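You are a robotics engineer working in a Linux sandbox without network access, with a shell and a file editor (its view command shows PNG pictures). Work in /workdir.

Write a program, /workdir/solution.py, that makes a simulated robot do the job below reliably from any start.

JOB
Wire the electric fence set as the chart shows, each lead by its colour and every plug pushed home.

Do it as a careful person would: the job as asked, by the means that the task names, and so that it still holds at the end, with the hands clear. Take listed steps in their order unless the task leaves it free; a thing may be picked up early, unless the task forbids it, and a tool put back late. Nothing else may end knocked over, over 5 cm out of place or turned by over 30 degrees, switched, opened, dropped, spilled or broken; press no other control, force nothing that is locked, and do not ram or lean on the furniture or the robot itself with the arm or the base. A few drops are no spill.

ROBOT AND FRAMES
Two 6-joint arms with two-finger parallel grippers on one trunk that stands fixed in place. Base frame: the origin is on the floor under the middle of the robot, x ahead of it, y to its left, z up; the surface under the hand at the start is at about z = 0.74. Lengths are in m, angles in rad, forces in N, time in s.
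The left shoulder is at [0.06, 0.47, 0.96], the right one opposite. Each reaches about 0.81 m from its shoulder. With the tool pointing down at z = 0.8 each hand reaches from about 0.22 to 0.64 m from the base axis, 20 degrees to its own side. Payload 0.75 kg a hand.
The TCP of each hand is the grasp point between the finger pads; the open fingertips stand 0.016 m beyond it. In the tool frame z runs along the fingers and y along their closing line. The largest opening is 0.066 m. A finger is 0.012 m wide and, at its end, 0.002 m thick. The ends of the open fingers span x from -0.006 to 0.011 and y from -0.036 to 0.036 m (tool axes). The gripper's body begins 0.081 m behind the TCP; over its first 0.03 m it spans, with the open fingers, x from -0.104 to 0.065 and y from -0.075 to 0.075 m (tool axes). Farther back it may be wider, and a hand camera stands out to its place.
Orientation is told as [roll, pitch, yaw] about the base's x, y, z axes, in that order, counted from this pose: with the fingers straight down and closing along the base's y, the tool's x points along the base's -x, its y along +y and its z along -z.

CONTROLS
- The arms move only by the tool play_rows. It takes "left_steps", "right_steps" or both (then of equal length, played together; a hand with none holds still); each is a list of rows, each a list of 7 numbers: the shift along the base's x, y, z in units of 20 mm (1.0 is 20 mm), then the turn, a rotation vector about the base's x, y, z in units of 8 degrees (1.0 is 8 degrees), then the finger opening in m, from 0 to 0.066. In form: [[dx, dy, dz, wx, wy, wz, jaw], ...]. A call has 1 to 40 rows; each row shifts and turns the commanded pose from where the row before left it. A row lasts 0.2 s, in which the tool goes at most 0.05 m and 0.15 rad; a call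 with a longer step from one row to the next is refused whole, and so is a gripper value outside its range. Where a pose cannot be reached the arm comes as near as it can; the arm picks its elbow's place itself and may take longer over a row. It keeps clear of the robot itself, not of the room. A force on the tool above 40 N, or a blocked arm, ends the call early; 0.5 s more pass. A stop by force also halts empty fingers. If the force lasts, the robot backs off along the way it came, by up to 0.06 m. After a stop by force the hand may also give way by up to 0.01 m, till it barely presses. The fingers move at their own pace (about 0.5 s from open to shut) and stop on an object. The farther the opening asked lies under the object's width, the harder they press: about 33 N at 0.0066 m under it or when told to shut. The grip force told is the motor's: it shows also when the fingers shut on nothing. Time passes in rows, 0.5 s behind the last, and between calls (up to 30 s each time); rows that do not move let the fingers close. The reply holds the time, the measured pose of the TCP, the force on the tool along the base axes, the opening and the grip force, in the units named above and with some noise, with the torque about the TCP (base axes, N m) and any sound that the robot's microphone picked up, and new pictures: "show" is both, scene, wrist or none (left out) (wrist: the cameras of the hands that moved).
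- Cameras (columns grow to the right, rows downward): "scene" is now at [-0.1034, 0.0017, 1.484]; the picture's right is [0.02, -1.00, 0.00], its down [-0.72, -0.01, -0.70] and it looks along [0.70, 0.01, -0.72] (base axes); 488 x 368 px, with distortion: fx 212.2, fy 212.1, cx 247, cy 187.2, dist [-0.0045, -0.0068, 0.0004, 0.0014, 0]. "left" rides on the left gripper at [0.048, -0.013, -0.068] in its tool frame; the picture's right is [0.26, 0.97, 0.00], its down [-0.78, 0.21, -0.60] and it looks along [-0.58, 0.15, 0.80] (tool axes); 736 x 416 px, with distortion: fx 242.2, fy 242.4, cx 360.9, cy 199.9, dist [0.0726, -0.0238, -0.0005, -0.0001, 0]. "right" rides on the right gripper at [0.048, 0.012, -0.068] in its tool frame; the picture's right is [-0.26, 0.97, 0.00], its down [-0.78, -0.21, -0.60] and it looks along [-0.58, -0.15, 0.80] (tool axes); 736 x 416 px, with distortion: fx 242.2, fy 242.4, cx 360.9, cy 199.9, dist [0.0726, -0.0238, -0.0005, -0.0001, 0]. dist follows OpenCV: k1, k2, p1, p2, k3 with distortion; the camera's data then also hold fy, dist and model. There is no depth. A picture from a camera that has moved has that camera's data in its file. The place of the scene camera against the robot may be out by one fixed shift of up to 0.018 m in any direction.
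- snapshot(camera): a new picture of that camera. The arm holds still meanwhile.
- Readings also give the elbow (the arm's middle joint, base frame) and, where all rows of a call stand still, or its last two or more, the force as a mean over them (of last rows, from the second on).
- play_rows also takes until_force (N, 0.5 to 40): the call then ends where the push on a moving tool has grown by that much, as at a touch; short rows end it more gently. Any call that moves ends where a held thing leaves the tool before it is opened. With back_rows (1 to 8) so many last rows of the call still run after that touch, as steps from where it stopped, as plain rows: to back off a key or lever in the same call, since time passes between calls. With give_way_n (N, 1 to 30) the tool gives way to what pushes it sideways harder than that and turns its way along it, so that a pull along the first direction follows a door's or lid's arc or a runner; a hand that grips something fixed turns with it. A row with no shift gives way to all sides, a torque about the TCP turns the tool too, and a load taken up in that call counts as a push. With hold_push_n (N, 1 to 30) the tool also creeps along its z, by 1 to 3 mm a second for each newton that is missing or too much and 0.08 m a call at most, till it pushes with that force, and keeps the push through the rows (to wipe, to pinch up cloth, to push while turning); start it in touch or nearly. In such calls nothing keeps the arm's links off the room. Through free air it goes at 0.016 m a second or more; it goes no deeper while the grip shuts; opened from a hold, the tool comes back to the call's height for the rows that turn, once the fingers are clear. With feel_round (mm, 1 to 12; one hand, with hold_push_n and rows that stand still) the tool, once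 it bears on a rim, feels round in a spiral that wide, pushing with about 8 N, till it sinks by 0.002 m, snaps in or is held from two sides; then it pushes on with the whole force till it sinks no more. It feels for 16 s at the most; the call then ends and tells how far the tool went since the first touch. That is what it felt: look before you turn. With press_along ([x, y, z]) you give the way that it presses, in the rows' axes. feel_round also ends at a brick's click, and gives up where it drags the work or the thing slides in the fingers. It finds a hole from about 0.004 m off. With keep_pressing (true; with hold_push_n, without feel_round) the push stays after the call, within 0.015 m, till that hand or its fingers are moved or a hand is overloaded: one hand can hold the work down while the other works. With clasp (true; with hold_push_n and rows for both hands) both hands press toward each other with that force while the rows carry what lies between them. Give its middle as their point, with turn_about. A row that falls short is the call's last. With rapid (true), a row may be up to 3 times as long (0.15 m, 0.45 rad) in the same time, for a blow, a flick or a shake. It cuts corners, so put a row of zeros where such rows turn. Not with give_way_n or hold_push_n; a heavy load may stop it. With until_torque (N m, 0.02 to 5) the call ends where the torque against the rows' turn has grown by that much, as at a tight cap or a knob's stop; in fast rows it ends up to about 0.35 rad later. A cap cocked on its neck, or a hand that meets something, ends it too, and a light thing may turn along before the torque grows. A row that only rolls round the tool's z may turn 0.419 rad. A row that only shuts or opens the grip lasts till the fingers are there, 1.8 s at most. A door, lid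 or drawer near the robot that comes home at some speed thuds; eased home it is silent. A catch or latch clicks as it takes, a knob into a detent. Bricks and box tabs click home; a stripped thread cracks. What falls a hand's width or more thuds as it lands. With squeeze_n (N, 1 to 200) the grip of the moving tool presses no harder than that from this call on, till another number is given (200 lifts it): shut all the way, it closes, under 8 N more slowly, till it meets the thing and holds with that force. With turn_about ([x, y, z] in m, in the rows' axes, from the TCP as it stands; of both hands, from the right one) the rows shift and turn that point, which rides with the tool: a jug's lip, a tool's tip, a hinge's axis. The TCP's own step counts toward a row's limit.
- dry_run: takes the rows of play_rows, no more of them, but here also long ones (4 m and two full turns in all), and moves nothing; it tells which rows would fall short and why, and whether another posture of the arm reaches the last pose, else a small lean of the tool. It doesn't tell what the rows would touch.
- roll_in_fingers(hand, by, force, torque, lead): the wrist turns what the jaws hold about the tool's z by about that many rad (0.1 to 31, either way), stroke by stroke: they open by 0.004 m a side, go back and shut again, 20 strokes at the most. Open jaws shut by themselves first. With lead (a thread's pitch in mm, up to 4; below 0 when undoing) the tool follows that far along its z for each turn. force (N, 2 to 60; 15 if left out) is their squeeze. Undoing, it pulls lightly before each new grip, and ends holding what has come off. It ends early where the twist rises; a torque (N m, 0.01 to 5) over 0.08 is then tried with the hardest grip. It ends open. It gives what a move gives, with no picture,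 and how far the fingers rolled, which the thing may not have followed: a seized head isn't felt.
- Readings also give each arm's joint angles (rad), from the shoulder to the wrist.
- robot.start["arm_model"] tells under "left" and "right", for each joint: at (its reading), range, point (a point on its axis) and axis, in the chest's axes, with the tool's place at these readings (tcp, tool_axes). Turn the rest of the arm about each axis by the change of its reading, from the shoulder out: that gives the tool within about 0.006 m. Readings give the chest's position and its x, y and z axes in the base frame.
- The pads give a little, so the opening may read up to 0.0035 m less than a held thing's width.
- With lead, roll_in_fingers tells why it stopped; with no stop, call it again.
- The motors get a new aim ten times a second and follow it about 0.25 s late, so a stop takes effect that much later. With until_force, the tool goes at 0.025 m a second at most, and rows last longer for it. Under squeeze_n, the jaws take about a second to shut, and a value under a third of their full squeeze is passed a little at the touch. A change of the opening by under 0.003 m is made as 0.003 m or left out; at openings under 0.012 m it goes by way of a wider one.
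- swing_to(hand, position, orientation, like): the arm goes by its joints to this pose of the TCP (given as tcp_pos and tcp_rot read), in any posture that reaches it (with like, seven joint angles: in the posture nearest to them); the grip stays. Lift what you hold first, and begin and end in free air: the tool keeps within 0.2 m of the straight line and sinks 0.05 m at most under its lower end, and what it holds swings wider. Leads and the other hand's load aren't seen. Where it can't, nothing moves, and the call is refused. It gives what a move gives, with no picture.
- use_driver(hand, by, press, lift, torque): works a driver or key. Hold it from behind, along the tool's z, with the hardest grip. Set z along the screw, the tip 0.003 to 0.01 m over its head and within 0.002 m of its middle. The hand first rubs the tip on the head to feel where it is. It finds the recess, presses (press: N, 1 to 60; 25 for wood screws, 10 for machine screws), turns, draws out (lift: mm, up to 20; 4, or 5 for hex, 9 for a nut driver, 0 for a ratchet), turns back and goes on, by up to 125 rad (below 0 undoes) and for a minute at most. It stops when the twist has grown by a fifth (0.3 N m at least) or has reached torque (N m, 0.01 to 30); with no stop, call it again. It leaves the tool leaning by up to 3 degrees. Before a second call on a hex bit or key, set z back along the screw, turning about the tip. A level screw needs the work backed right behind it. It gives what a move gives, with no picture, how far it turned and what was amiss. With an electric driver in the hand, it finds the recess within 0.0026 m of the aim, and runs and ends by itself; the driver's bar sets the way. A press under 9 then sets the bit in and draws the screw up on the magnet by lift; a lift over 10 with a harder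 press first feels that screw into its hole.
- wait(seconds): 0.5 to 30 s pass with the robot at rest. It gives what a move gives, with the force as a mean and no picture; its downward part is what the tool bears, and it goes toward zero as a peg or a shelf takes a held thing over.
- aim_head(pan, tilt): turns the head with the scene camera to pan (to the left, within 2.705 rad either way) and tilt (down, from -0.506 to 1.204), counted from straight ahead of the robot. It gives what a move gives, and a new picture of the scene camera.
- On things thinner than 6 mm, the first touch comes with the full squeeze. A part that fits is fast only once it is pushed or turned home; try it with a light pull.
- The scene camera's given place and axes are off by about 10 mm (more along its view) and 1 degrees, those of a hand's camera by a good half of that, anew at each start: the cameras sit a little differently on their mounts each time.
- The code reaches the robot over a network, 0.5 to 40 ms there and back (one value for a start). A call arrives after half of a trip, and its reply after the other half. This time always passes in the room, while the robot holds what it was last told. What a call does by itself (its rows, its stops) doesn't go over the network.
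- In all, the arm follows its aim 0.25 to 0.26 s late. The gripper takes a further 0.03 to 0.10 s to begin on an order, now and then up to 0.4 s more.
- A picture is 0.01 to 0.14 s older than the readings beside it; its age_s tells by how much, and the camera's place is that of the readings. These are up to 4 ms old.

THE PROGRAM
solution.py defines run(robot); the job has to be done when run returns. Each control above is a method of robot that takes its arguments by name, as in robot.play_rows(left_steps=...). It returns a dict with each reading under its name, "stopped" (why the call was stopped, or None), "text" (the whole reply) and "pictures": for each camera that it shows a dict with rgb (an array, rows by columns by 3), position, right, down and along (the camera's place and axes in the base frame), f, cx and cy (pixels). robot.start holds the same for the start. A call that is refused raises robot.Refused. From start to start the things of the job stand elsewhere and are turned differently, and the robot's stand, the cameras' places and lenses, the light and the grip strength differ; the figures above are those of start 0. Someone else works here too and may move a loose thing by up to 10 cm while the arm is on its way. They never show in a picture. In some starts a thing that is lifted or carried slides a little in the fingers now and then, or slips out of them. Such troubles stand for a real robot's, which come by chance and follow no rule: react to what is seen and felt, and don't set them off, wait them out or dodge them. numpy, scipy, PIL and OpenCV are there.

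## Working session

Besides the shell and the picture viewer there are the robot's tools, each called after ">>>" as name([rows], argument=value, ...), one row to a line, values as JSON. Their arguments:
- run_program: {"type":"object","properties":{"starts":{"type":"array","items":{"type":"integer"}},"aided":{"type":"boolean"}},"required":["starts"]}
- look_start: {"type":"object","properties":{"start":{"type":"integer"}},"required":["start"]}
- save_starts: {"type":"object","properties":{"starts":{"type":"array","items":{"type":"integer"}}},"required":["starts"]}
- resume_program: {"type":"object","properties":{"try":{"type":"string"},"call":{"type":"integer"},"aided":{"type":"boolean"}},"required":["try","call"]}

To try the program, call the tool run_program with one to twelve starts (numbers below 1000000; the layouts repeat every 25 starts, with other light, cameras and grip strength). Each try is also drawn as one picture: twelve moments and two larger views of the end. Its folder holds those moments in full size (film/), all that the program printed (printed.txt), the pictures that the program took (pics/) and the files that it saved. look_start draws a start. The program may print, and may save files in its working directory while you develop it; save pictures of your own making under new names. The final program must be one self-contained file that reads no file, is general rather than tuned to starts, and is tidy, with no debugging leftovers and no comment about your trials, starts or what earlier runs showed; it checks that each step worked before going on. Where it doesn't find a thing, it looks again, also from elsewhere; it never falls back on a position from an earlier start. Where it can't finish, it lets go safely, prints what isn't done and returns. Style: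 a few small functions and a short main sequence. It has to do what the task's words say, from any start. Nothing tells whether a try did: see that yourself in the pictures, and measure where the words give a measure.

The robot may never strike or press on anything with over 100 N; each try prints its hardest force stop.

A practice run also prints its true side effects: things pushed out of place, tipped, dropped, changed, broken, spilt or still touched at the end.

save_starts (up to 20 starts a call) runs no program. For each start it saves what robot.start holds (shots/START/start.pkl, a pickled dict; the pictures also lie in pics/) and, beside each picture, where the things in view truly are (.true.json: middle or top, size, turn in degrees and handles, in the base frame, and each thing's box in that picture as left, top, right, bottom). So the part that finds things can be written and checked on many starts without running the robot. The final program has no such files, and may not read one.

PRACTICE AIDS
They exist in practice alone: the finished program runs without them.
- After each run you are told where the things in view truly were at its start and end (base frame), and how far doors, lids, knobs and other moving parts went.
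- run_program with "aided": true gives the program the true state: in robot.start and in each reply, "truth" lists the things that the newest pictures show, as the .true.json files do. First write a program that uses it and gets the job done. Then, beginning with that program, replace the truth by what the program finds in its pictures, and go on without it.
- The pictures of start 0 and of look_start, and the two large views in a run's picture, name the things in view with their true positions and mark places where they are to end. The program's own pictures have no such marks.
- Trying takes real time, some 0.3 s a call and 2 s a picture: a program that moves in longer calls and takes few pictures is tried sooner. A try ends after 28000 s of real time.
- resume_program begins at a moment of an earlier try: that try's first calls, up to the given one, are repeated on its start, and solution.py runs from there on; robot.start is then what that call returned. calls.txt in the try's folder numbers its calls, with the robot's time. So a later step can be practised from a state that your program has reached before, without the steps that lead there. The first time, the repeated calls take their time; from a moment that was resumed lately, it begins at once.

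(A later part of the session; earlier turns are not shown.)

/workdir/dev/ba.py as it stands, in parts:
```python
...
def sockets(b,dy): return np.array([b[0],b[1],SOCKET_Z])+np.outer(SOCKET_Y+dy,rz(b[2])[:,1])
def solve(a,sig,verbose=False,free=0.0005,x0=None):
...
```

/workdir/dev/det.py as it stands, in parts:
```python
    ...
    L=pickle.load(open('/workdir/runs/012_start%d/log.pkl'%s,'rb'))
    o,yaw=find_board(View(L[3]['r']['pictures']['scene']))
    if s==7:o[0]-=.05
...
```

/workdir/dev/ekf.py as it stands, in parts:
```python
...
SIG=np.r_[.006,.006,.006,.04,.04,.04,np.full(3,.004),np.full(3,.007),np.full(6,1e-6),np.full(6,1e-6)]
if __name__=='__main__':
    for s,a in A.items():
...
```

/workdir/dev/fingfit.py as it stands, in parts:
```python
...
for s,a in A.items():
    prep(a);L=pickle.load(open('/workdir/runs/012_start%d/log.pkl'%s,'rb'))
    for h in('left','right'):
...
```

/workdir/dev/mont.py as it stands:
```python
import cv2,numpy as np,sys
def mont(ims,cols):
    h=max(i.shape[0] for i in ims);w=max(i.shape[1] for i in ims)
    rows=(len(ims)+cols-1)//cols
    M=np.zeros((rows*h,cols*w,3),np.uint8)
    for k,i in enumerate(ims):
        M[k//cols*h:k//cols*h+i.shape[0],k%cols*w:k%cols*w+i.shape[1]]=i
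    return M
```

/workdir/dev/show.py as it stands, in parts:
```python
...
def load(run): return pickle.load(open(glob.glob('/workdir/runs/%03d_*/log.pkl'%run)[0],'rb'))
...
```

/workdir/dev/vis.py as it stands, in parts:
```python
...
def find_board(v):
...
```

View /tmp/m.png

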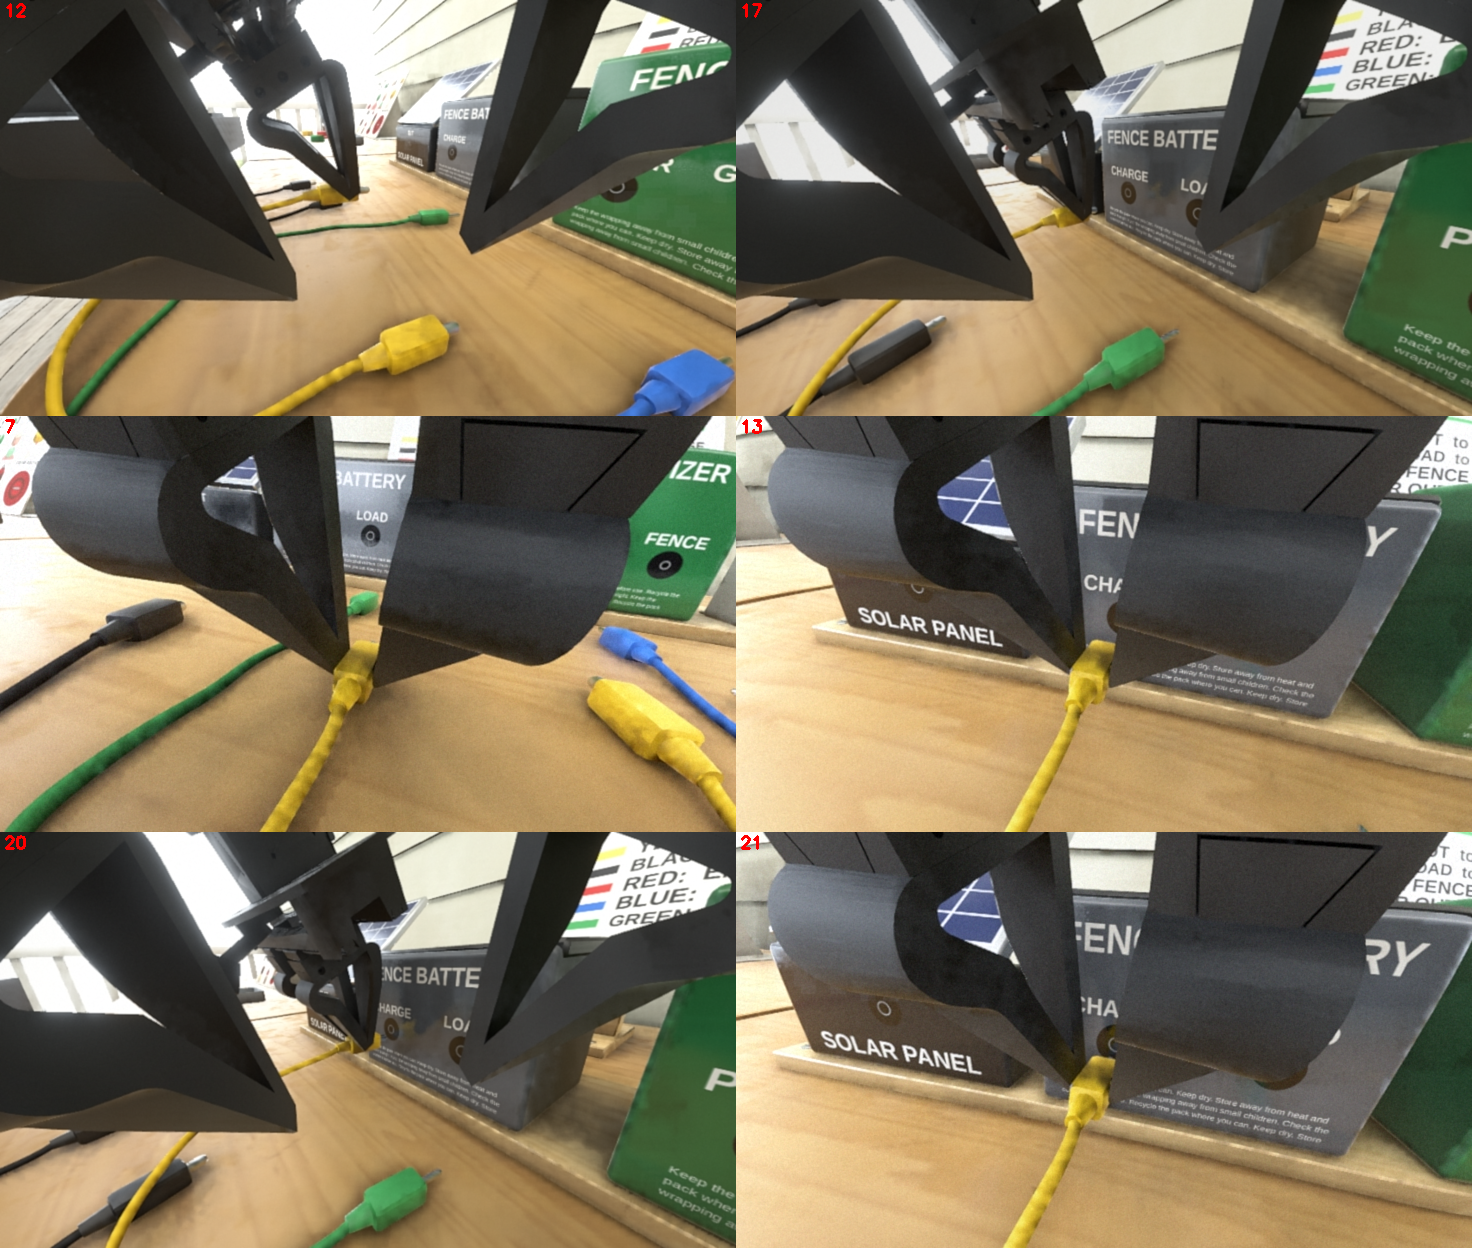

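```bash
cd /workdir; cat > /tmp/a.py <<'E'
import sys,json,glob;sys.path.insert(0,'/workdir/dev')
from vis import *
import pickle
Bd={0:(.4956,-.087,.008),3:(.546,.063,-.005),7:(.539,.114,.007),13:(.549,.016,.009),18:(.443,.008,-.005),20:(.545,-.094,-.005)}
for s,(x,y,a) in Bd.items():
    L=pickle.load(open('runs/012_start%d/log.pkl'%s,'rb'));T=L[3]['r']['truth'];o=''
    for c in('yellow','black','red','blue','green'):
        o+=' |%s'%c[:3]
        for t in T:
            if t['name']==c+' plug': o+=' (%d,%d,%d)'%((t['centre'][0]-x)*1e3,(t['centre'][1]-y)*1e3,t['yaw']+90)
    print(s,o)
print([t for t in T if 'plug' in t['name']][::2])
for s in range(25):
    T=[]
    for f in sorted(glob.glob('shots/%d/pics/*.true.json'%s)):
        j=json.load(open(f));j=j if isinstance(j,list) else j.get('things',j)
        for t in j:
            if 'plug' in t['name'] and t['centre'] not in [u['centre'] for u in T]:T.append(t)
    o=''
    for c in('yellow','black','red','blue','green'):
        o+=' |'
        for t in T:
            if t['name']==c+' plug': o+=' %d,%d,%d'%((t['centre'][0])*1e3,(t['centre'][1])*1e3,t['yaw']+90)
    print(s,o)
E
python3 /tmp/a.py
```

```text
0  |yel (-163,113,3) (-151,22,5) |bla (-191,313,19) (-161,224,19) |red (-125,-53,50) (-48,-154,33) |blu (-61,-21,0) (-61,-115,0) |gre (-69,144,-7) (-120,-224,-8)
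3  |yel (-111,215,27) (-68,132,27) |bla (-136,341,-38) (-193,266,-38) |red (-139,-90,13) (-117,-180,14) |blu (-61,-45,4) (-54,-138,5) |gre (-78,52,2) (-65,-318,1)
7  |yel (-89,181,-31) (-137,99,-31) |bla (-54,345,9) (-40,252,9) |red (-96,-57,-13) (-120,-148,-14) |blu (-67,-13,3) (-54,-111,4) |gre (-168,38,19) (-48,-311,19)
13  |yel (-135,92,-19) (-165,1,-19) |bla (-62,326,4) (-56,231,4) |red (-105,-87,4) (-98,-181,4) |blu (-72,-32,-5) (-79,-126,-5) |gre (-85,15,6) (-49,-354,6)
18  |yel (-93,206,-11) (-104,106,-16) |bla (-118,331,27) (-68,251,26) |red (-79,-186,-9) (-93,-279,-9) |blu (-66,-38,9) (-50,-131,9) |gre (-45,8,-3) (-66,-362,-3)
20  |yel (-97,179,-27) (-139,95,-27) |bla (-159,378,17) (-132,288,17) |red (-120,-165,-16) (-145,-256,-16) |blu (-79,2,18) (-50,-87,18) |gre (-89,42,-4) (-115,-327,-4)
[{'name': 'yellow plug', 'centre': [0.448, 0.085, 0.746], 'size': [0.013, 0.013, 0.038], 'yaw': -117.0, 'tilt': 90, 'foot_top_z': [0.74, 0.753]}, {'name': 'black plug', 'centre': [0.386, 0.284, 0.746], 'size': [0.013, 0.013, 0.038], 'yaw': -73.0, 'tilt': 90, 'foot_top_z': [0.74, 0.753]}, {'name': 'red plug', 'centre': [0.425, -0.259, 0.746], 'size': [0.013, 0.013, 0.042], 'yaw': -106.0, 'tilt': 90, 'foot_top_z': [0.74, 0.753]}, {'name': 'blue plug', 'centre': [0.466, -0.092, 0.746], 'size': [0.013, 0.013, 0.042], 'yaw': -72.0, 'tilt': 90, 'foot_top_z': [0.74, 0.753]}, {'name': 'green plug', 'centre': [0.456, -0.052, 0.746], 'size': [0.013, 0.013, 0.042], 'yaw': -94.0, 'tilt': 90, 'foot_top_z': [0.74, 0.753]}]
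0  | 332,27,3 344,-64,5 | 304,226,19 334,137,19 | 370,-141,50 447,-241,33 | 434,-108,0 434,-202,0 | 426,57,-7 375,-311,-8
1  | 490,211,-4 484,117,-4 | 366,255,31 413,175,31 | 379,-57,13 421,-143,11 | 487,-6,-6 477,-100,-5 | 501,80,-8 452,-287,-8
2  | 433,134,14 456,42,14 | 451,307,12 470,215,12 | 425,-172,-5 416,-266,-5 | 471,-84,13 492,-176,13 | 457,-1,1 461,-371,1
3  | 435,278,27 478,195,27 | 410,404,-38 353,329,-38 | 407,-27,13 429,-117,14 | 485,18,4 492,-75,5 | 468,115,2 481,-255,1
4  | 433,167,-8 420,74,-9 | 467,338,14 490,247,14 | 407,-82,-24 352,-172,-30 | 498,67,1 499,-27,1 | 491,124,-3 471,-245,-3
5  | 437,176,-20 406,87,-21 | 379,263,-2 375,169,-2 | 484,-67,-39 424,-129,-31 | 470,13,5 488,-89,4 | 424,42,3 440,-328,3
6  | 355,190,15 379,99,15 | 433,405,-13 413,313,-13 | 377,-78,-38 327,-159,-38 | 436,-42,6 445,-136,6 | 423,59,3 425,-311,0
7  | 450,295,-31 402,214,-31 | 485,459,9 499,366,9 | 443,57,-13 419,-34,-14 | 472,100,3 485,3,4 | 371,153,19 491,-197,19
8  | 403,79,-10 386,-13,-9 | 410,243,-6 401,150,-6 | 460,-118,1 462,-212,1 | 476,-61,7 487,-155,7 | 439,43,0 440,-327,1
9  | 351,204,16 377,113,16 | 336,252,3 342,158,3 | 348,-125,4 355,-219,4 | 428,15,-10 411,-78,-10 | 435,68,-8 386,-299,-8
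10  | 411,179,6 421,86,6 | 452,370,0 452,275,0 | 350,-124,30 400,-197,32 | 389,-63,30 439,-143,30 | 380,24,2 393,-346,2
11  | 431,199,-19 400,111,-19 | 359,373,33 410,295,33 | 389,-60,26 432,-146,21 | 437,-11,-4 430,-105,-2 | 453,41,-1 449,-329,-1
12  | 437,137,-36 382,60,-36 | 371,287,-23 335,200,-23 | 389,-227,11 407,-319,11 | 363,-18,18 392,-107,19 | 448,3,-7 402,-364,-7
13  | 414,108,-19 384,18,-19 | 487,342,4 493,248,4 | 444,-71,4 451,-165,4 | 477,-16,-5 470,-110,-5 | 464,31,6 500,-338,6
14  | 477,141,-18 447,52,-18 | 481,362,-14 458,271,-14 | 378,-147,-38 347,-206,-27 | 409,-38,29 457,-121,31 | 428,100,2 428,-269,3
15  | 400,279,-29 355,197,-29 | 440,488,-30 393,406,-30 | 419,-62,-3 415,-156,-3 | 428,109,-24 390,23,-24 | 408,148,-6 372,-221,-6
16  | 375,161,-5 368,67,-5 | 353,291,12 374,199,12 | 398,-130,-18 369,-220,-18 | 402,18,-12 382,-74,-12 | 416,112,0 415,-258,0
17  | 438,147,-24 400,60,-24 | 390,299,-34 338,221,-34 | 444,-208,19 475,-296,19 | 474,-55,5 482,-148,5 | 382,-11,17 492,-364,17
18  | 350,214,-11 338,114,-16 | 325,339,27 375,259,26 | 364,-178,-9 350,-271,-9 | 377,-30,9 392,-123,9 | 397,16,-3 377,-354,-3
19  | 341,170,-2 326,77,3 | 432,415,-30 385,333,-30 | 387,6,0 397,-88,-2 | 382,39,-2 388,-39,3 | 439,147,-1 432,-223,-1
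20  | 448,85,-27 406,1,-27 | 386,284,17 413,194,17 | 425,-259,-16 400,-350,-16 | 466,-92,18 495,-181,18 | 456,-52,-4 430,-422,-4
21  | 424,189,-28 365,100,-30 | 443,372,-17 415,282,-17 | 377,-130,6 363,-212,11 | 368,17,20 400,-71,20 | 388,147,9 427,-221,8
22  | 486,185,-6 476,92,-6 | 465,350,-6 455,257,-6 | 476,-152,1 477,-246,1 | 480,-22,-26 438,-107,-26 | 382,160,18 498,-188,22
23  | 446,116,-23 409,30,-23 | 423,327,28 467,244,28 | 406,-84,6 416,-178,6 | 487,-81,8 499,-174,8 | 496,28,-2 484,-342,-2
24  | 436,126,-10 420,33,-10 | 449,269,7 460,176,7 | 415,-154,-6 433,-241,-2 | 428,-101,30 472,-185,31 | 453,-62,0 453,-432,0
```

```bash
cd /workdir
mkdir -p dev/src; cat > dev/src/p1_geometry.py <<'E'
"""Wires the electric fence set: each lead's two plugs go into the sockets that the chart names."""
import itertools

import cv2
import numpy as np
from scipy.optimize import minimize
from scipy.spatial.transform import Rotation

# The sockets from left to right, with their places along the row of devices.
SOCKETS = {"panel OUT": 0.370, "battery CHARGE": 0.240, "battery LOAD": 0.170, "energizer POWER": 0.060,
           "energizer GROUND": 0.0, "energizer FENCE": -0.060, "arrester IN": -0.165, "arrester OUT": -0.225,
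           "tester FENCE": -0.330, "tester GROUND": -0.390}
CHART = {"yellow": ("panel OUT", "battery CHARGE"), "black": ("battery LOAD", "energizer POWER"),
         "red": ("energizer FENCE", "arrester IN"), "blue": ("arrester OUT", "tester FENCE"),
         "green": ("energizer GROUND", "tester GROUND")}
TABLE_Z, PLUG_Z, SOCKET_Z = 0.740, 0.746, 0.792
WOOD = np.array([200.0, 165.0, 115.0])
DOWN = np.diag([-1.0, 1.0, -1.0, 1.0])
JOINTS = [0, 1, 3, 4, 5, 6]
OPEN, NARROW, HELD = 0.066, 0.026, 0.012
# A finger's outline near its end, in the tool frame, y counted outward from its pad.
FINGER = np.array([[-0.0104, 0, -0.034], [-0.0017, 0, 0.016], [0.009, 0, 0.016], [0.018, 0.025, -0.034]])


# ---------------------------------------------------------------- geometry

def pose(shift=(0, 0, 0), turn=(0, 0, 0)):
    matrix = np.eye(4)
    matrix[:3, :3] = cv2.Rodrigues(np.array(turn, float))[0]
    matrix[:3, 3] = shift
    return matrix


def carry(frame, points):
    return points @ frame[:3, :3].T + frame[:3, 3]


def gap(start, end):
    """The shift and the turn that lead from one pose to another."""
    return np.r_[end[:3, 3] - start[:3, 3], Rotation.from_matrix(end[:3, :3] @ start[:3, :3].T).as_rotvec()]


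def leaning(tilt, roll=0.0):
    """The tool's orientation with its fingers tilted forward, then rolled about the forward axis."""
    return pose(turn=[np.radians(roll), 0, 0]) @ pose(turn=[0, -np.radians(tilt), 0]) @ DOWN


def plane(xs, ys, zs):
    return np.stack(np.meshgrid(xs, ys, zs, indexing="ij"), -1).squeeze()


class View:
    """A picture and the pose of its camera."""

    def __init__(self, picture):
        self.rgb = picture["rgb"]
        self.focal = np.array([picture["f"], picture["fy"]])
        self.centre = np.array([picture["cx"], picture["cy"]])
        self.dist = picture["dist"]
        axes = np.transpose([picture["right"], picture["down"], picture["along"]])
        self.camera = pose(picture["position"], Rotation.from_matrix(axes).as_rotvec())

    def project(self, points, camera=None):
        camera = self.camera if camera is None else camera
        local = (points - camera[:3, 3]) @ camera[:3, :3]
        depth = np.maximum(local[..., 2], np.hypot(local[..., 0], local[..., 1]) / 2 + 1e-9)
        a, b = local[..., 0] / depth, local[..., 1] / depth
        k1, k2, p1, p2, k3 = self.dist
        r = a * a + b * b
        gain = 1 + r * (k1 + r * (k2 + r * k3))
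        bent = [a * gain + 2 * p1 * a * b + p2 * (r + 2 * a * a), b * gain + 2 * p2 * a * b + p1 * (r + 2 * b * b)]
        return np.stack(bent, -1) * self.focal + self.centre

    def sample(self, image, points):
        return cv2.remap(image, self.project(points).astype("f4"), None, cv2.INTER_LINEAR)
E
cat > dev/src/p2_vision.py <<'E'


# ---------------------------------------------------------------- seeing

def peaks(score, least, spacing):
    return np.argwhere((score > least) & (score == cv2.dilate(score, np.ones((spacing, spacing)))))


def fit_outline(score, outlines, start, steps):
    """Moves convex outlines, given in pixels by outlines(x), till they cover the most score."""
    corners = np.concatenate(outlines(start))
    low = np.clip(corners.min(0) - 40, 0, np.array(score.shape[::-1]) - 2).astype(int)
    high = np.maximum(corners.max(0) + 40, low + 2).astype(int)
    patch = cv2.resize(score[low[1]:high[1], low[0]:high[0]], None, fx=3, fy=3)

    def loss(z):
        cover = np.zeros(patch.shape, np.uint8)
        for points in outlines(start + z * steps):
            cv2.fillConvexPoly(cover, cv2.convexHull((((points - low) * 3 + 1) * 16).astype("i4")), 1, shift=4)
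        return z @ z - cv2.mean(patch, cover)[0] * cv2.countNonZero(cover) / 9

    z = np.zeros(len(start))
    for size in (1.0, -0.4):
        simplex = z + size * np.eye(len(z) + 1, len(z), -1)
        z = minimize(loss, z, method="Nelder-Mead", options=dict(initial_simplex=simplex, xatol=0.02, fatol=1)).x
    return start + z * steps, -loss(z)


def finger_shadow(views):
    """Positive where all the pictures are dark, as they are on the fingers."""
    red = np.max([view.rgb[..., 0] for view in views], 0).astype("f4")
    return np.clip((0.62 * np.percentile(red, 85) - red) / 30, -1, 1).astype("f4")


def fit_mount(view, mount, shadow):
    """Shifts the camera's place on the gripper till the open fingertips are where the pictures show them."""
    fingers = [(FINGER + [0, OPEN / 2, 0]) * [1, side, 1] for side in (1, -1)]
    for reach in (70, 45):
        window = np.zeros_like(shadow)
        for finger in fingers:
            cv2.circle(window, view.project(finger[1:3].mean(0), mount).astype(int), reach, 1, -1)
        shift, _ = fit_outline(shadow * window, lambda x: [view.project(f, pose(x) @ mount) for f in fingers],
                               np.zeros(3), 0.006)
        mount = pose(shift) @ mount
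    return mount


def find_rings(view, board, scales):
    """The pixels at which the bright ring of a socket shows."""
    step = 0.0006
    x, y, z = carry(np.linalg.inv(board), view.camera[:3, 3])
    away = np.hypot(x, z)
    face = carry(board, plane(0, y + np.arange(-1.5 * away, 1.5 * away, step), np.arange(-0.07, 0.07, step)))
    grey = view.sample(np.sqrt(view.rgb.mean(2) + 5), face)
    best = np.zeros_like(grey)
    for scale in scales:
        radius = np.hypot(*np.mgrid[-22:23, -22:23]) * step / scale
        disc = (radius < 0.0085) / np.sum(radius < 0.0085)
        ring = np.exp(-0.5 * ((radius - 0.0038) / np.hypot(0.0005, 0.85 * away / view.focal[0] / scale)) ** 2)
        ring -= np.sum(ring * disc)
        mean = cv2.filter2D(grey, -1, disc)
        spread = np.sqrt(np.abs(cv2.filter2D(grey * grey, -1, disc) - mean * mean) + 0.01)
        match = cv2.filter2D(grey, -1, ring * disc) / spread / np.sqrt(np.sum(ring * ring * disc))
        best = np.maximum(best, match * (spread < 0.2 * mean))
    rings = []
    for i, j in peaks(best[2:-2, 2:-2], 0.78, 15):
        weight = np.maximum(best[i:i + 5, j:j + 5] - 0.75 * best[i + 2, j + 2], 0)
        rings.append(view.project(np.tensordot(weight / weight.sum(), face[i:i + 5, j:j + 5], 2)))
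    return rings
E
cat > dev/src/p3_arm.py <<'E'


# ---------------------------------------------------------------- the arms

class Arm:
    """One arm. Its poses are true ones: the readings, mended by the errors that the pictures have shown."""

    def __init__(self, robot, side):
        model, chest = robot.start["arm_model"][side], np.array(robot.start["chest position"])
        self.robot, self.side, self.sign = robot, side, 1 if side == "left" else -1
        self.zero, self.axes = np.array(model["at"])[JOINTS], np.array(model["axis"])[JOINTS]
        self.pivots = np.array(model["point"])[JOINTS] + chest
        self.rest = pose(model["tcp"] + chest, Rotation.from_matrix(np.transpose(model["tool_axes"])).as_rotvec())
        self.read(robot.start)
        self.aim, self.jaw, self.error = self.q, OPEN, np.zeros(15)
        self.told_mount = np.linalg.inv(self.chain(self.q)[0]) @ View(robot.start["pictures"][side]).camera
        self.mount = self.told_mount

    def read(self, reply):
        self.q = np.array(reply[self.side + "_joint angles"])[JOINTS]
        self.width = reply[self.side + "_width"]

    def chain(self, q):
        """The tool's pose and its Jacobian by the arm's model."""
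        frame, axes, pivots = np.eye(4), [], []
        for axis, pivot, angle in zip(self.axes, self.pivots, q - self.zero):
            axes.append(frame[:3, :3] @ axis)
            pivots.append(carry(frame, pivot))
            frame = frame @ pose(pivot, axis * angle) @ pose(-pivot)
        frame = frame @ self.rest
        return frame, np.r_[np.cross(axes, frame[:3, 3] - pivots).T, np.transpose(axes)]

    def tool(self, q=None, error=None):
        q, error = self.q if q is None else q, self.error if error is None else error
        return pose(error[6:9]) @ self.chain(q + error[:6])[0] @ pose(error[9:12], error[12:])

    def view(self, picture):
        """The picture with its camera's true pose; the told pose is finer than the joint readings."""
        view = View(picture)
        frame, jacobian = self.chain(self.q)
        miss = gap(frame, view.camera @ np.linalg.inv(self.told_mount))
        view.q = self.q + np.linalg.solve(jacobian.T @ jacobian + 1e-4 * np.eye(6), jacobian.T @ miss)
        view.camera = self.tool(view.q) @ self.mount
        return view


class Board:
    """The pose of the row of devices and both arms' errors, filtered from the sockets that the hands see."""

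    def __init__(self, arms, place):
        spread = np.r_[0.02, 0.005, 0.005, [0.045] * 3, [0.003] * 3, [0.002] * 3, [0.008] * 3]
        self.arms, self.state = arms, np.r_[place, 0, np.zeros(30)]
        self.cover = np.diag(np.r_[0.035, 0.015, 0.02, spread, spread] ** 2)

    def frame(self, state=None):
        x, y, yaw = (self.state if state is None else state)[:3]
        return pose([x, y, SOCKET_Z], [0, 0, yaw])

    def socket(self, name):
        return self.frame() @ pose([0, SOCKETS[name], 0])

    def span(self, arm):
        first = 3 + 15 * self.arms.index(arm)
        return slice(first, first + 15)

    def predict(self, arm, view):
        """The sockets' pixels in a view, and how they change with the state."""
        def pixels(state):
            camera = arm.tool(view.q, state[self.span(arm)]) @ arm.mount
            return view.project(carry(self.frame(state), plane(0, list(SOCKETS.values()), 0)), camera)
        now = pixels(self.state)
        return now, np.stack([(pixels(self.state + step) - now) * 1e5 for step in np.eye(33) * 1e-5], -1)

    def update(self, arm, views, scales=(0.9, 1.0, 1.1)):
        """Takes in the rings that the views show; returns the names of their sockets."""
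        rings = [(n, ring) for n, view in enumerate(views) for ring in find_rings(view, self.frame(), scales)]
        joints = np.arange(6) + self.span(arm).start
        self.cover[joints, joints] += 0.001 ** 2
        before, gain, slope = self.state, np.zeros((33, 0)), np.zeros((0, 33))
        for slack in (0.05, 0.01, 0.0):
            pixels, slopes = zip(*[self.predict(arm, view) for view in views])

            def surprise(pairs):
                slope = np.reshape([slopes[n][k] for n, k, _ in pairs], (-1, 33))
                miss = np.ravel([ring - pixels[n][k] for n, k, ring in pairs])
                noise = np.eye(len(miss)) * (0.4 + slack * np.abs(miss).max(initial=0)) ** 2
                return miss + slope @ (self.state - before), slope, slope @ self.cover @ slope.T + noise

            def cost(pairs):
                miss, _, spread = surprise(pairs)
                return miss @ np.linalg.solve(spread, miss) + np.linalg.slogdet(spread)[1] - 22 * len(pairs)

            guesses = [[]]
            for n, ring in rings:
                near = np.flatnonzero(np.linalg.norm(pixels[n] - ring, axis=1) < 140)
                guesses = sorted(guesses + [guess + [(n, k, ring)] for guess in guesses for k in near], key=cost)[:20]
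            miss, slope, spread = surprise(guesses[0])
            gain = self.cover @ slope.T @ np.linalg.inv(spread)
            self.state = before + gain @ miss
        self.cover = self.cover - gain @ slope @ self.cover
        for each in self.arms:
            each.error = self.state[self.span(each)]
        for view in views:
            view.camera = arm.tool(view.q) @ arm.mount
        return [list(SOCKETS)[k] for _, k, _ in guesses[0]]
E
cat > dev/build.sh <<'E'
#!/bin/sh
cd /workdir; cat dev/src/p*.py > dev/core.py
E
chmod +x dev/build.sh; dev/build.sh
cat > dev/replay12.py <<'E'
import sys;sys.path.insert(0,'/workdir/dev')
from core import *
import pickle,types,time,vis
np.set_printoptions(precision=1,suppress=True,linewidth=220)
def replay(s,verbose=False):
    L=pickle.load(open('/workdir/runs/012_start%d/log.pkl'%s,'rb'));rob=types.SimpleNamespace(start=L[0]['r'])
    arms=[Arm(rob,h) for h in('left','right')]
    o,_=vis.find_board(vis.View(L[3]['r']['pictures']['scene']));B=Board(arms,o[:2]-[.025,0]);out=[]
    for a in arms:
        E=[e for e in L if e['tag'] in('cal','finger') and a.side in e['r']['pictures'] and not e['r']['stopped']]
        def V(e): a.read(e['r']);v=a.view(e['r']['pictures'][a.side]);v.e=e;v.arm=a;return v
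        cal=[e for e in E if e['tag']=='cal'];first=[E[0],cal[1],cal[3],cal[5]]
        t=time.time();sh=finger_shadow([V(e) for e in first]);a.mount=fit_mount(V(E[0]),a.mount,sh);a.shadow=sh
        got=B.update(a,[V(e) for e in first],scales=(.7,.8,.9,1,1.12,1.25,1.4))
        if verbose:print(s,a.side,'mount',a.mount[:3,3]*1e3,len(got),'board',B.state[:3]*1e3,np.sqrt(np.diag(B.cover))[:3]*1e3,a.error*1e3,'%.1fs'%(time.time()-t))
        n=0
        for e in E:
            v=V(e)
            if not any(e is f for f in first): n+=len(B.update(a,[v]))
            out.append(v)
        if verbose:print('      then',n,'board',B.state[:3]*1e3,a.error*1e3,'%.1fs'%(time.time()-t))
    return L,B,out
if __name__=='__main__':
    R={}
    for s in(0,3,7,13,18,20):
        L,B,out=replay(s,True)
        for a in B.arms:a.robot=None
        R[s]=(L[3]['r']['truth'],B,out)
    pickle.dump(R,open('/workdir/dev/r12.pkl','wb'))
E
python3 dev/replay12.py
```

```text
0 left mount [ 45.4 -16.5 -70.6] 6 board [487.8 -88.   -5.2] [ 8.4  6.8 13.5] [  3.2  -0.6  -1.4 -27.9  40.1 -11.1  -0.3  -0.1  -0.7  -0.3   0.3   0.6  -1.    0.1   0.4] 1.6s
      then 23 board [487.7 -88.3  -2.4] [  5.9  -2.7  -3.2 -29.3  46.1  -6.7  -0.3  -0.   -2.2   0.2   0.1  -0.4  -0.2   1.7   0.3] 4.4s
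0 right mount [ 41.9  14.3 -68.8] 11 board [495.9 -85.9  10. ] [2.4 3.1 4.6] [ 29.    4.5   2.4 -58.  -55.4 -71.3  -1.3   2.1   2.5   0.3   0.7  -1.    7.1   2.1  -2.3] 1.7s
      then 5 board [496.5 -84.9  10.8] [ 32.5   4.6   1.2 -57.7 -53.  -71.8  -1.4   1.6   1.4   0.    1.5  -0.2   7.6  -7.   -2.1] 4.4s
3 left mount [ 47.3 -18.2 -62.6] 8 board [549.2  59.3   7. ] [ 6.2  6.9 13. ] [-10.9   3.9   6.1  25.8 -27.2  31.9   0.1   0.7   3.6  -0.3  -1.8  -0.2  -4.   13.6  -1. ] 1.7s
      then 18 board [549.6  59.9   5.5] [-14.1   3.2   4.7  27.6 -27.4  30.2   0.1   0.7   3.9  -0.2  -1.4  -0.2  -5.   13.7  -1. ] 3.9s
3 right mount [ 55.9  17.1 -72.3] 10 board [547.1  60.6   1.3] [2.4 3.3 4.7] [-27.3  -4.3  -0.1  79.9   4.9  29.2   0.8  -2.4  -0.5  -1.6  -0.5  -0.2  -0.8  12.5   0.9] 1.5s
      then 1 board [547.1  60.6   1.3] [-27.9  -4.4  -0.1  79.8   5.   29.3   0.8  -2.3  -0.5  -1.6  -0.5  -0.2  -0.8  12.5   0.9] 3.7s
7 left mount [ 50.2 -18.2 -72.5] 8 board [538.4 116.1  12.4] [ 5.8  6.8 13. ] [ -9.1  -1.5   1.4 -11.3  57.2 -64.8   0.3   0.7  -0.4   0.6  -0.8   0.5  -1.1   4.6   2. ] 1.6s
      then 15 board [537.5 116.3  13. ] [ -8.7  -2.2   4.9 -10.8  57.5 -64.    0.4   0.7  -0.1   0.7  -0.9  -0.5  -2.2   8.6   2.1] 3.3s
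7 right mount [ 49.7  12.6 -66.9] 9 board [537.2 115.6  10.6] [2.4 3.2 4.8] [ 29.9   2.3  -3.7 -47.2  -1.  -60.3  -0.6  -0.3  -0.6   0.2   1.3  -1.8   8.2  10.7  -1.9] 1.2s
      then 0 board [537.2 115.6  10.6] [ 29.9   2.3  -3.7 -47.2  -1.  -60.3  -0.6  -0.3  -0.6   0.2   1.3  -1.8   8.2  10.7  -1.9] 2.3s
13 left mount [ 49.1 -11.8 -68.1] 13 board [544.9  12.    2.4] [ 6.7  6.8 12.9] [  1.4  -2.6  -2.2  -8.2  10.9 -21.2  -0.1   0.1  -1.5  -0.7   0.2  -0.1   2.6   1.7   0.7] 1.5s
      then 23 board [545.2  12.2   2.2] [  1.4  -4.2  -2.2  -7.3  11.9 -22.2  -0.1   0.1  -2.4  -0.9   0.6  -0.3   1.5   1.6   0.7] 3.9s
13 right mount [ 44.4  11.3 -68.2] 12 board [548.7  16.2   8.9] [2.3 3.1 4.5] [ -0.2  -2.6   0.1  34.9 -41.5  69.2  -0.4  -0.9  -0.6  -0.1   1.2  -0.1   8.5 -11.2   2.2] 1.5s
      then 4 board [548.7  16.1   9. ] [ -2.3  -4.   -0.2  34.4 -42.1  68.9  -0.4  -0.7  -0.6  -0.    1.1  -0.1   8.7 -10.3   2.2] 3.9s
18 left mount [ 53.7 -12.5 -81. ] 7 board [442.1   5.9 -11.1] [ 6.9  6.  13.4] [ -8.8  -3.2  -0.6  47.5  -7.1 -39.7   0.1  -0.2  -0.8   0.1   0.4  -0.2  -7.9   1.1   1.3] 1.5s
      then 15 board [442.8   5.   -9.5] [ -7.1  -7.    2.1  49.5  -6.9 -38.5   0.1  -0.2  -1.1  -0.1  -0.2   0.5 -11.7  -1.7   1.3] 3.6s
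18 right mount [ 42.8   9.  -61.3] 9 board [442.5   7.2  -8.8] [2.4 2.9 4.7] [-24.1  -1.7   4.   48.9  28.6  28.2   0.5  -1.6   1.3  -0.2  -1.1  -0.4  -1.5  -1.7   0.9] 1.4s
      then 1 board [442.5   7.2  -8.8] [-23.5  -1.3   4.3  48.9  28.3  28.2   0.5  -1.7   1.4  -0.2  -1.   -0.4  -1.5  -1.8   0.9] 3.6s
20 left mount [ 49.4  -9.8 -59.1] 4 board [531.4 -98.    4.4] [ 9.7  8.  19. ] [  9.5   1.5   0.7  32.7  13.2 -44.1   0.   -0.3  -0.8   0.8  -0.8  -2.   -6.9   3.7   1.4] 1.5s
      then 20 board [541.4 -97.5  -4.9] [ -4.9   1.9   1.2  44.8  -6.6 -44.7  -0.   -0.3   0.3  -1.7  -1.7  -1.8  -0.5   1.8   2. ] 3.7s
20 right mount [ 48.1  14.4 -68.5] 12 board [541.5 -98.3  -4.3] [2.5 3.1 4.8] [ -0.4  -2.2   4.6 -29.    9.5  21.9   0.    0.7  -1.6   0.3  -1.9  -1.5  10.3   0.1   0.7] 1.6s
      then 1 board [541.4 -98.5  -4.5] [  1.3  -3.5   4.7 -28.4   9.2  20.7   0.    0.7  -1.5   0.7  -2.2  -1.2  10.7   0.1   0.6] 3.9s
```

```bash
cd /workdir; cat > /tmp/a.py <<'E'
import sys;sys.path.insert(0,'/workdir/dev')
from core import *
import pickle
from mont import mont
np.set_printoptions(precision=2,suppress=True,linewidth=220)
R=pickle.load(open('dev/r12.pkl','rb'));ims=[[] for _ in range(10)]
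for s in (13,18,0,7):
    T,B,V=R[s]
    for k,name in enumerate(SOCKETS):
        c=[]
        for v in V:
            F=B.socket(name);d=np.linalg.norm(F[:3,3]-v.camera[:3,3]);X=carry(F,plane(0,np.arange(.015,-.015,-.00025),np.arange(.015,-.015,-.00025))).transpose(1,0,2)
            u=v.project(F[:3,3])
            if not(20<u[0]<716 and 20<u[1]<396) or v.arm.shadow[int(u[1])-12:int(u[1])+12,int(u[0])-12:int(u[0])+12].max()>0 or v.e['tag']!='cal':continue
            c.append((d,v.sample(v.rgb,X)[...,::-1].copy()))
        c.sort(key=lambda x:x[0])
        for d,im in (c[:1]+c[-1:] if c else [(0,np.zeros((120,120,3),np.uint8))]*2):
            im=im.copy();cv2.putText(im,'%d %d'%(k,d*1e3),(2,12),0,.4,(0,0,255));ims[k].append(im)
cv2.imwrite('/tmp/m.png',mont([ims[k][j] for j in range(8) for k in range(10)],10))
E
python3 /tmp/a.py
```

```text
(no output)
```

View /tmp/m.png

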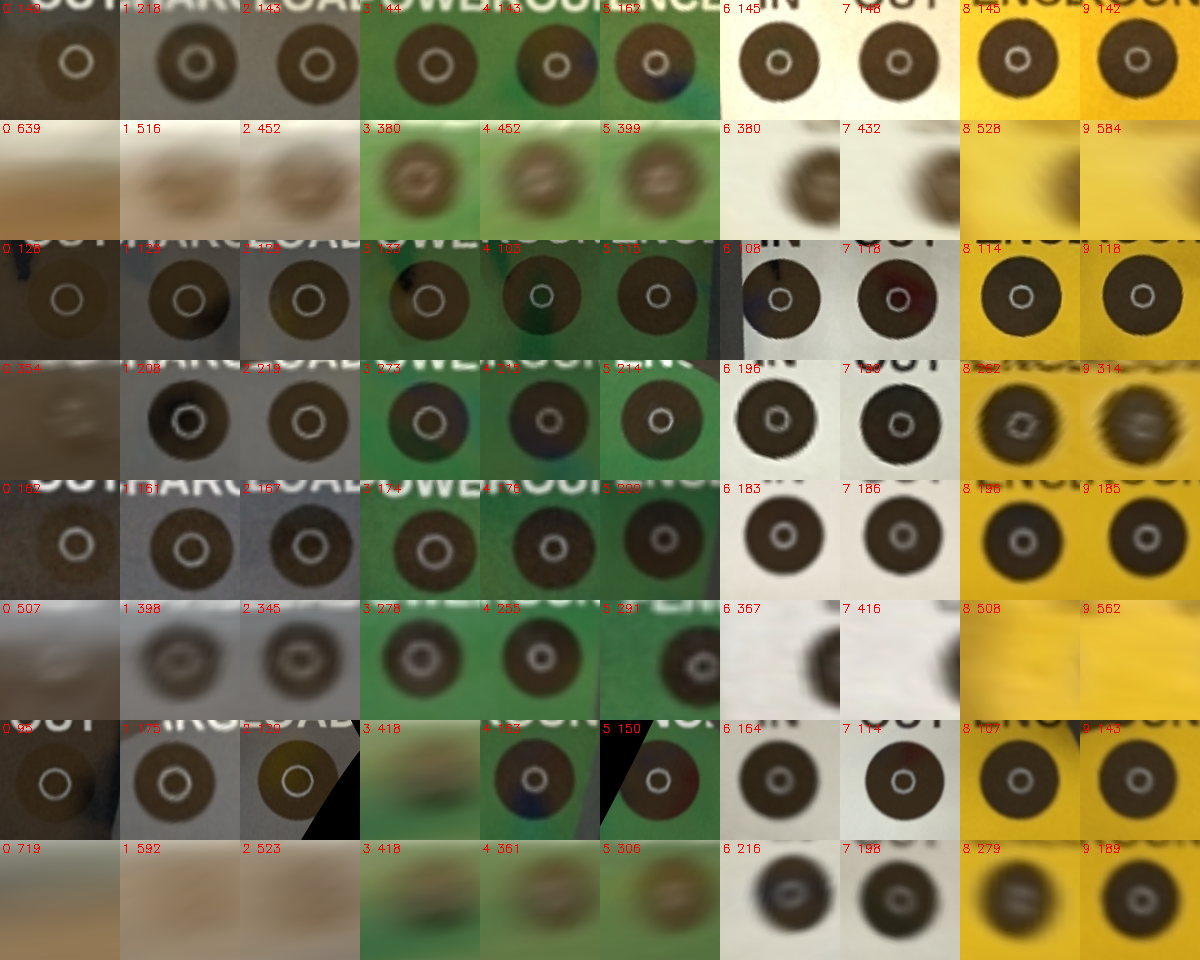

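```bash
cd /workdir; python3 - <<'E'
s=open('dev/src/p2_vision.py').read()
s=s.replace("    for scale in scales:\n        radius","    for scale, size in itertools.product(scales, (0.00275, 0.00375)):\n        radius").replace("(radius - 0.0038)","(radius - size)")
open('dev/src/p2_vision.py','w').write(s)
s=open('dev/src/p3_arm.py').read()
s=s.replace("scales=(0.9, 1.0, 1.1)","scales=(1.0,)")
open('dev/src/p3_arm.py','w').write(s)
s=open('dev/replay12.py').read()
s=s.replace("(.7,.8,.9,1,1.12,1.25,1.4)","(.75,.87,1,1.15,1.33)")
open('dev/replay12.py','w').write(s)
E
dev/build.sh; python3 dev/replay12.py | cut -c1-100
cat > /tmp/a.py <<'E'
import sys;sys.path.insert(0,'/workdir/dev')
from core import *
import pickle
from mont import mont
R=pickle.load(open('dev/r12.pkl','rb'));rows=[]
for col in CHART:
  c=[]
  for s in R:
    T,B,V=R[s];cc=[]
    for t in T:
        if t['name']!=col+' plug':continue
        for v in V:
            X=np.array(t['centre']);d=np.linalg.norm(X-v.camera[:3,3]);u=v.project(X)
            if not(40<u[0]<696 and 40<u[1]<376) or v.arm.shadow[int(u[1])-20:int(u[1])+20,int(u[0])-20:int(u[0])+20].max()>0 or v.e['tag']!='cal':continue
            F=pose(X,[0,0,np.radians(t['yaw']+90)]);r=.034/d*242*1.2
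            im=cv2.resize(cv2.getRectSubPix(v.rgb,(int(2*r),int(2*r)),tuple(map(float,u)))[...,::-1].copy(),(240,240),interpolation=cv2.INTER_CUBIC)
            for x in(-1,1):
                p=(v.project(carry(F,np.array([x*t['size'][2]/2,0,0])))-u)*240/int(2*r)+119.5;cv2.circle(im,p.astype(int),2,(255,0,255),-1)
            cc.append((d,im[::-1,::-1].copy()))
    cc.sort(key=lambda x:x[0]);c+=[cc[0][1] if cc else np.zeros((240,240,3),np.uint8)]
  rows+=c
cv2.imwrite('/tmp/m.png',mont(rows,6))
E
python3 /tmp/a.py
```

```text
0 left mount [ 45.4 -16.5 -70.6] 8 board [488.8 -88.9  -4.7] [ 8.   6.4 13.4] [  3.3  -1.   -1.5 -28
      then 25 board [487.7 -88.6  -1.3] [  7.3  -3.5  -2.6 -29.4  46.7  -6.3  -0.3  -0.   -2.4   0.3
0 right mount [ 41.9  14.3 -68.8] 11 board [495.3 -86.1  10. ] [2.4 3.1 4.6] [ 31.2   2.9   1.5 -57.
      then 38 board [496.6 -84.6  12. ] [ 32.5   5.2  -0.8 -56.5 -52.3 -69.8  -1.5   1.2   0.7  -0. 
3 left mount [ 47.3 -18.2 -62.6] 8 board [549.2  59.3   7. ] [ 6.2  6.9 13. ] [-10.9   3.9   6.1  25
      then 23 board [549.7  59.8   5.4] [-13.8   3.6   4.   27.6 -27.3  30.5   0.1   0.7   3.7  -0.3
3 right mount [ 55.9  17.1 -72.3] 11 board [545.4  56.9  -2.2] [2.3 3.1 4.5] [-30.3  -2.6   3.6  80.
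      then 26 board [545.3  57.4  -2.5] [-29.5  -6.1   5.7  78.2  10.   35.1   1.2  -1.3  -1.4  -0.4
7 left mount [ 50.2 -18.2 -72.5] 8 board [538.4 116.1  12.4] [ 5.8  6.8 13. ] [ -9.   -1.5   1.4 -11
      then 18 board [536.6 116.9  12.2] [ -9.8   0.4   5.3 -11.4  56.6 -64.2   0.4   0.7   0.6   0.6
7 right mount [ 49.7  12.6 -66.9] 11 board [537.4 117.   12.3] [2.3 3.  4.3] [ 30.8   4.6  -3.  -46.
      then 9 board [537.4 116.7  12.3] [ 31.7   5.8  -3.9 -48.3  -2.9 -57.8  -0.7   0.2   0.1  -1.4 
13 left mount [ 49.1 -11.8 -68.1] 13 board [544.9  12.    2.5] [ 6.7  6.8 12.9] [  1.4  -2.7  -2.2  
      then 30 board [545.4  12.2   2.2] [  1.2  -4.2  -2.4  -7.2  11.8 -22.5  -0.1   0.1  -2.5  -0.9
13 right mount [ 44.4  11.3 -68.2] 12 board [548.9  16.2   8.9] [2.3 3.1 4.5] [ -0.3  -2.4  -0.2  34
      then 39 board [549.   16.4   9. ] [ -1.7  -7.4   1.6  34.3 -41.   71.   -0.4  -1.   -2.2   0.1
18 left mount [ 53.7 -12.5 -81. ] 7 board [442.1   5.9 -11. ] [ 6.9  6.  13.4] [ -8.8  -3.2  -0.6  4
      then 18 board [442.9   5.   -9. ] [ -6.   -8.6   2.2  49.   -6.3 -39.4   0.1  -0.2  -2.1  -0.1
18 right mount [ 42.8   9.  -61.3] 12 board [442.3   7.2  -9. ] [2.3 2.8 4.6] [-23.   -2.3   5.4  49
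      then 20 board [442.2   7.4  -9.4] [-21.9  -4.5   9.1  48.3  29.2  30.8   0.5  -2.3   0.9  -0.2
20 left mount [ 49.4  -9.8 -59.1] 4 board [531.4 -98.    4.4] [ 9.7  8.  19. ] [  9.6   1.5   0.7  3
      then 16 board [539.5 -97.8  -7. ] [ -2.    0.8   3.4  44.9  -6.9 -43.4  -0.   -0.3  -0.4  -2.2
20 right mount [ 48.1  14.4 -68.5] 11 board [541.1 -97.7  -3.9] [2.5 3.2 5. ] [ -0.1  -2.2   5.9 -29
      then 29 board [541.  -96.8  -4.9] [  0.3  -1.8  -3.7 -29.5  17.5  20.6  -0.3  -0.   -1.9   1.5
```

View /tmp/m.png

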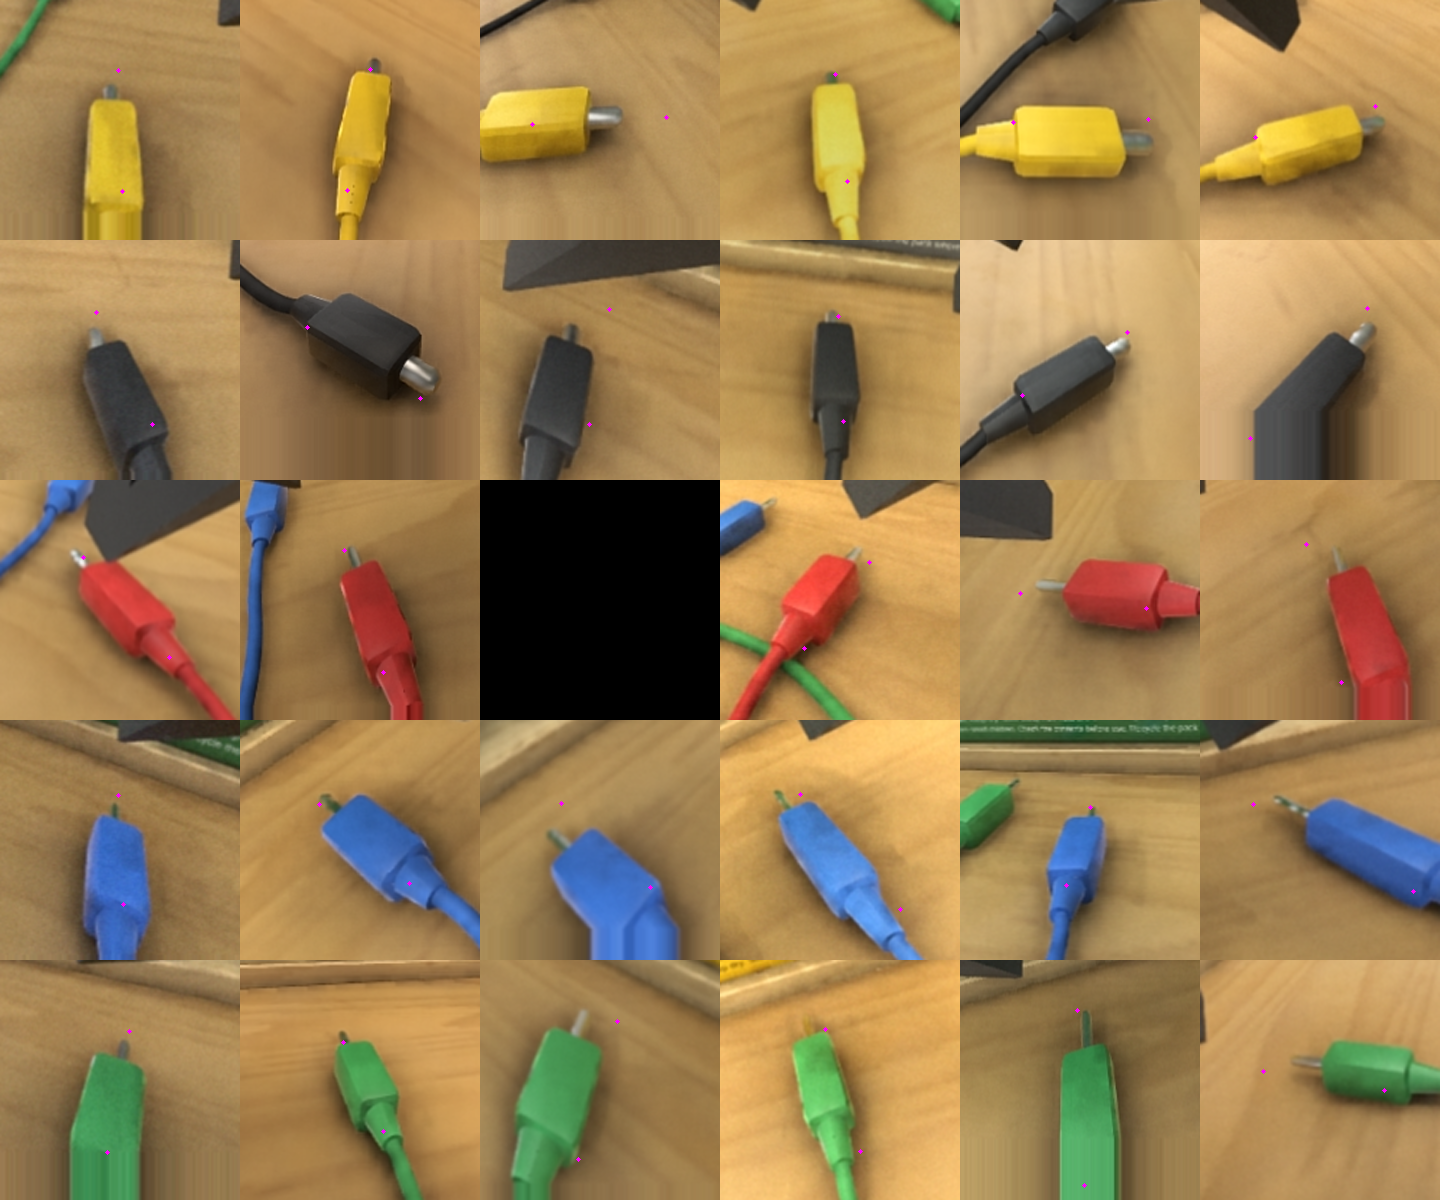

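```bash
cd /workdir; cat >> dev/src/p2_vision.py <<'E'


def colour_score(view, colour):
    """From 1 where a pixel has the colour to -1 where it has not; the table's wood gives the white balance."""
    table = view.rgb.reshape(-1, 3)[::23].astype(float)
    wood = table[(table[:, 0] > 1.3 * table[:, 2]) & (table[:, 0] > 1.05 * table[:, 1]) & (table[:, 0] > 110)]
    gain = WOOD / np.median(wood, 0) if len(wood) > 200 else np.ones(3)
    r, g, b = cv2.split(cv2.GaussianBlur((view.rgb * gain).astype("f4"), (0, 0), 0.6))
    light = (r + g + b) / 3 + 8
    if colour == "yellow":
        score = np.minimum((g - 0.62 * r - 0.38 * b) / light * 11 - 1, (r / (g + 4) - 0.75) * 8)
    elif colour == "black":
        score = np.minimum((110 - r) / 25, (0.45 - (abs(r - g) + abs(g - b)) / light) * 6)
    elif colour == "red":
        score = (r - g) / light * 3.5 - 2.3
    elif colour == "blue":
        score = np.minimum((b - r) / light * 3 - 1.2, (b - g) / light * 6)
    else:
        score = np.minimum((g - r) / light * 4 - 0.8, (g - b) / light * 6 - 0.6)
    return np.clip(score, -1, 1)
E
dev/build.sh; cat > /tmp/a.py <<'E'
import sys;sys.path.insert(0,'/workdir/dev')
from core import *
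import pickle
from mont import mont
R=pickle.load(open('dev/r12.pkl','rb'));rows=[]
COL=dict(yellow=(0,255,255),black=(0,0,0),red=(0,0,255),blue=(255,0,0),green=(0,200,0))
for s in R:
  T,B,V=R[s]
  for side in('left','right'):
    v=[v for v in V if v.arm.side==side][0]
    out=np.full(v.rgb.shape,200.,'f4')
    for c in COL:
        a=((colour_score(v,c)+1)/2)[...,None];out=out*(1-a)+a*np.array(COL[c])
    rows+=[np.ascontiguousarray(im[::-1,::-1][100:,180:] if side=='left' else im[::-1,::-1][100:,:556]) for im in(v.rgb[...,::-1],out.astype(np.uint8))]
cv2.imwrite('/tmp/m.png',cv2.resize(mont(rows,4),None,fx=.75,fy=.75,interpolation=cv2.INTER_AREA))
E
python3 /tmp/a.py
```

```text
(no output)
```

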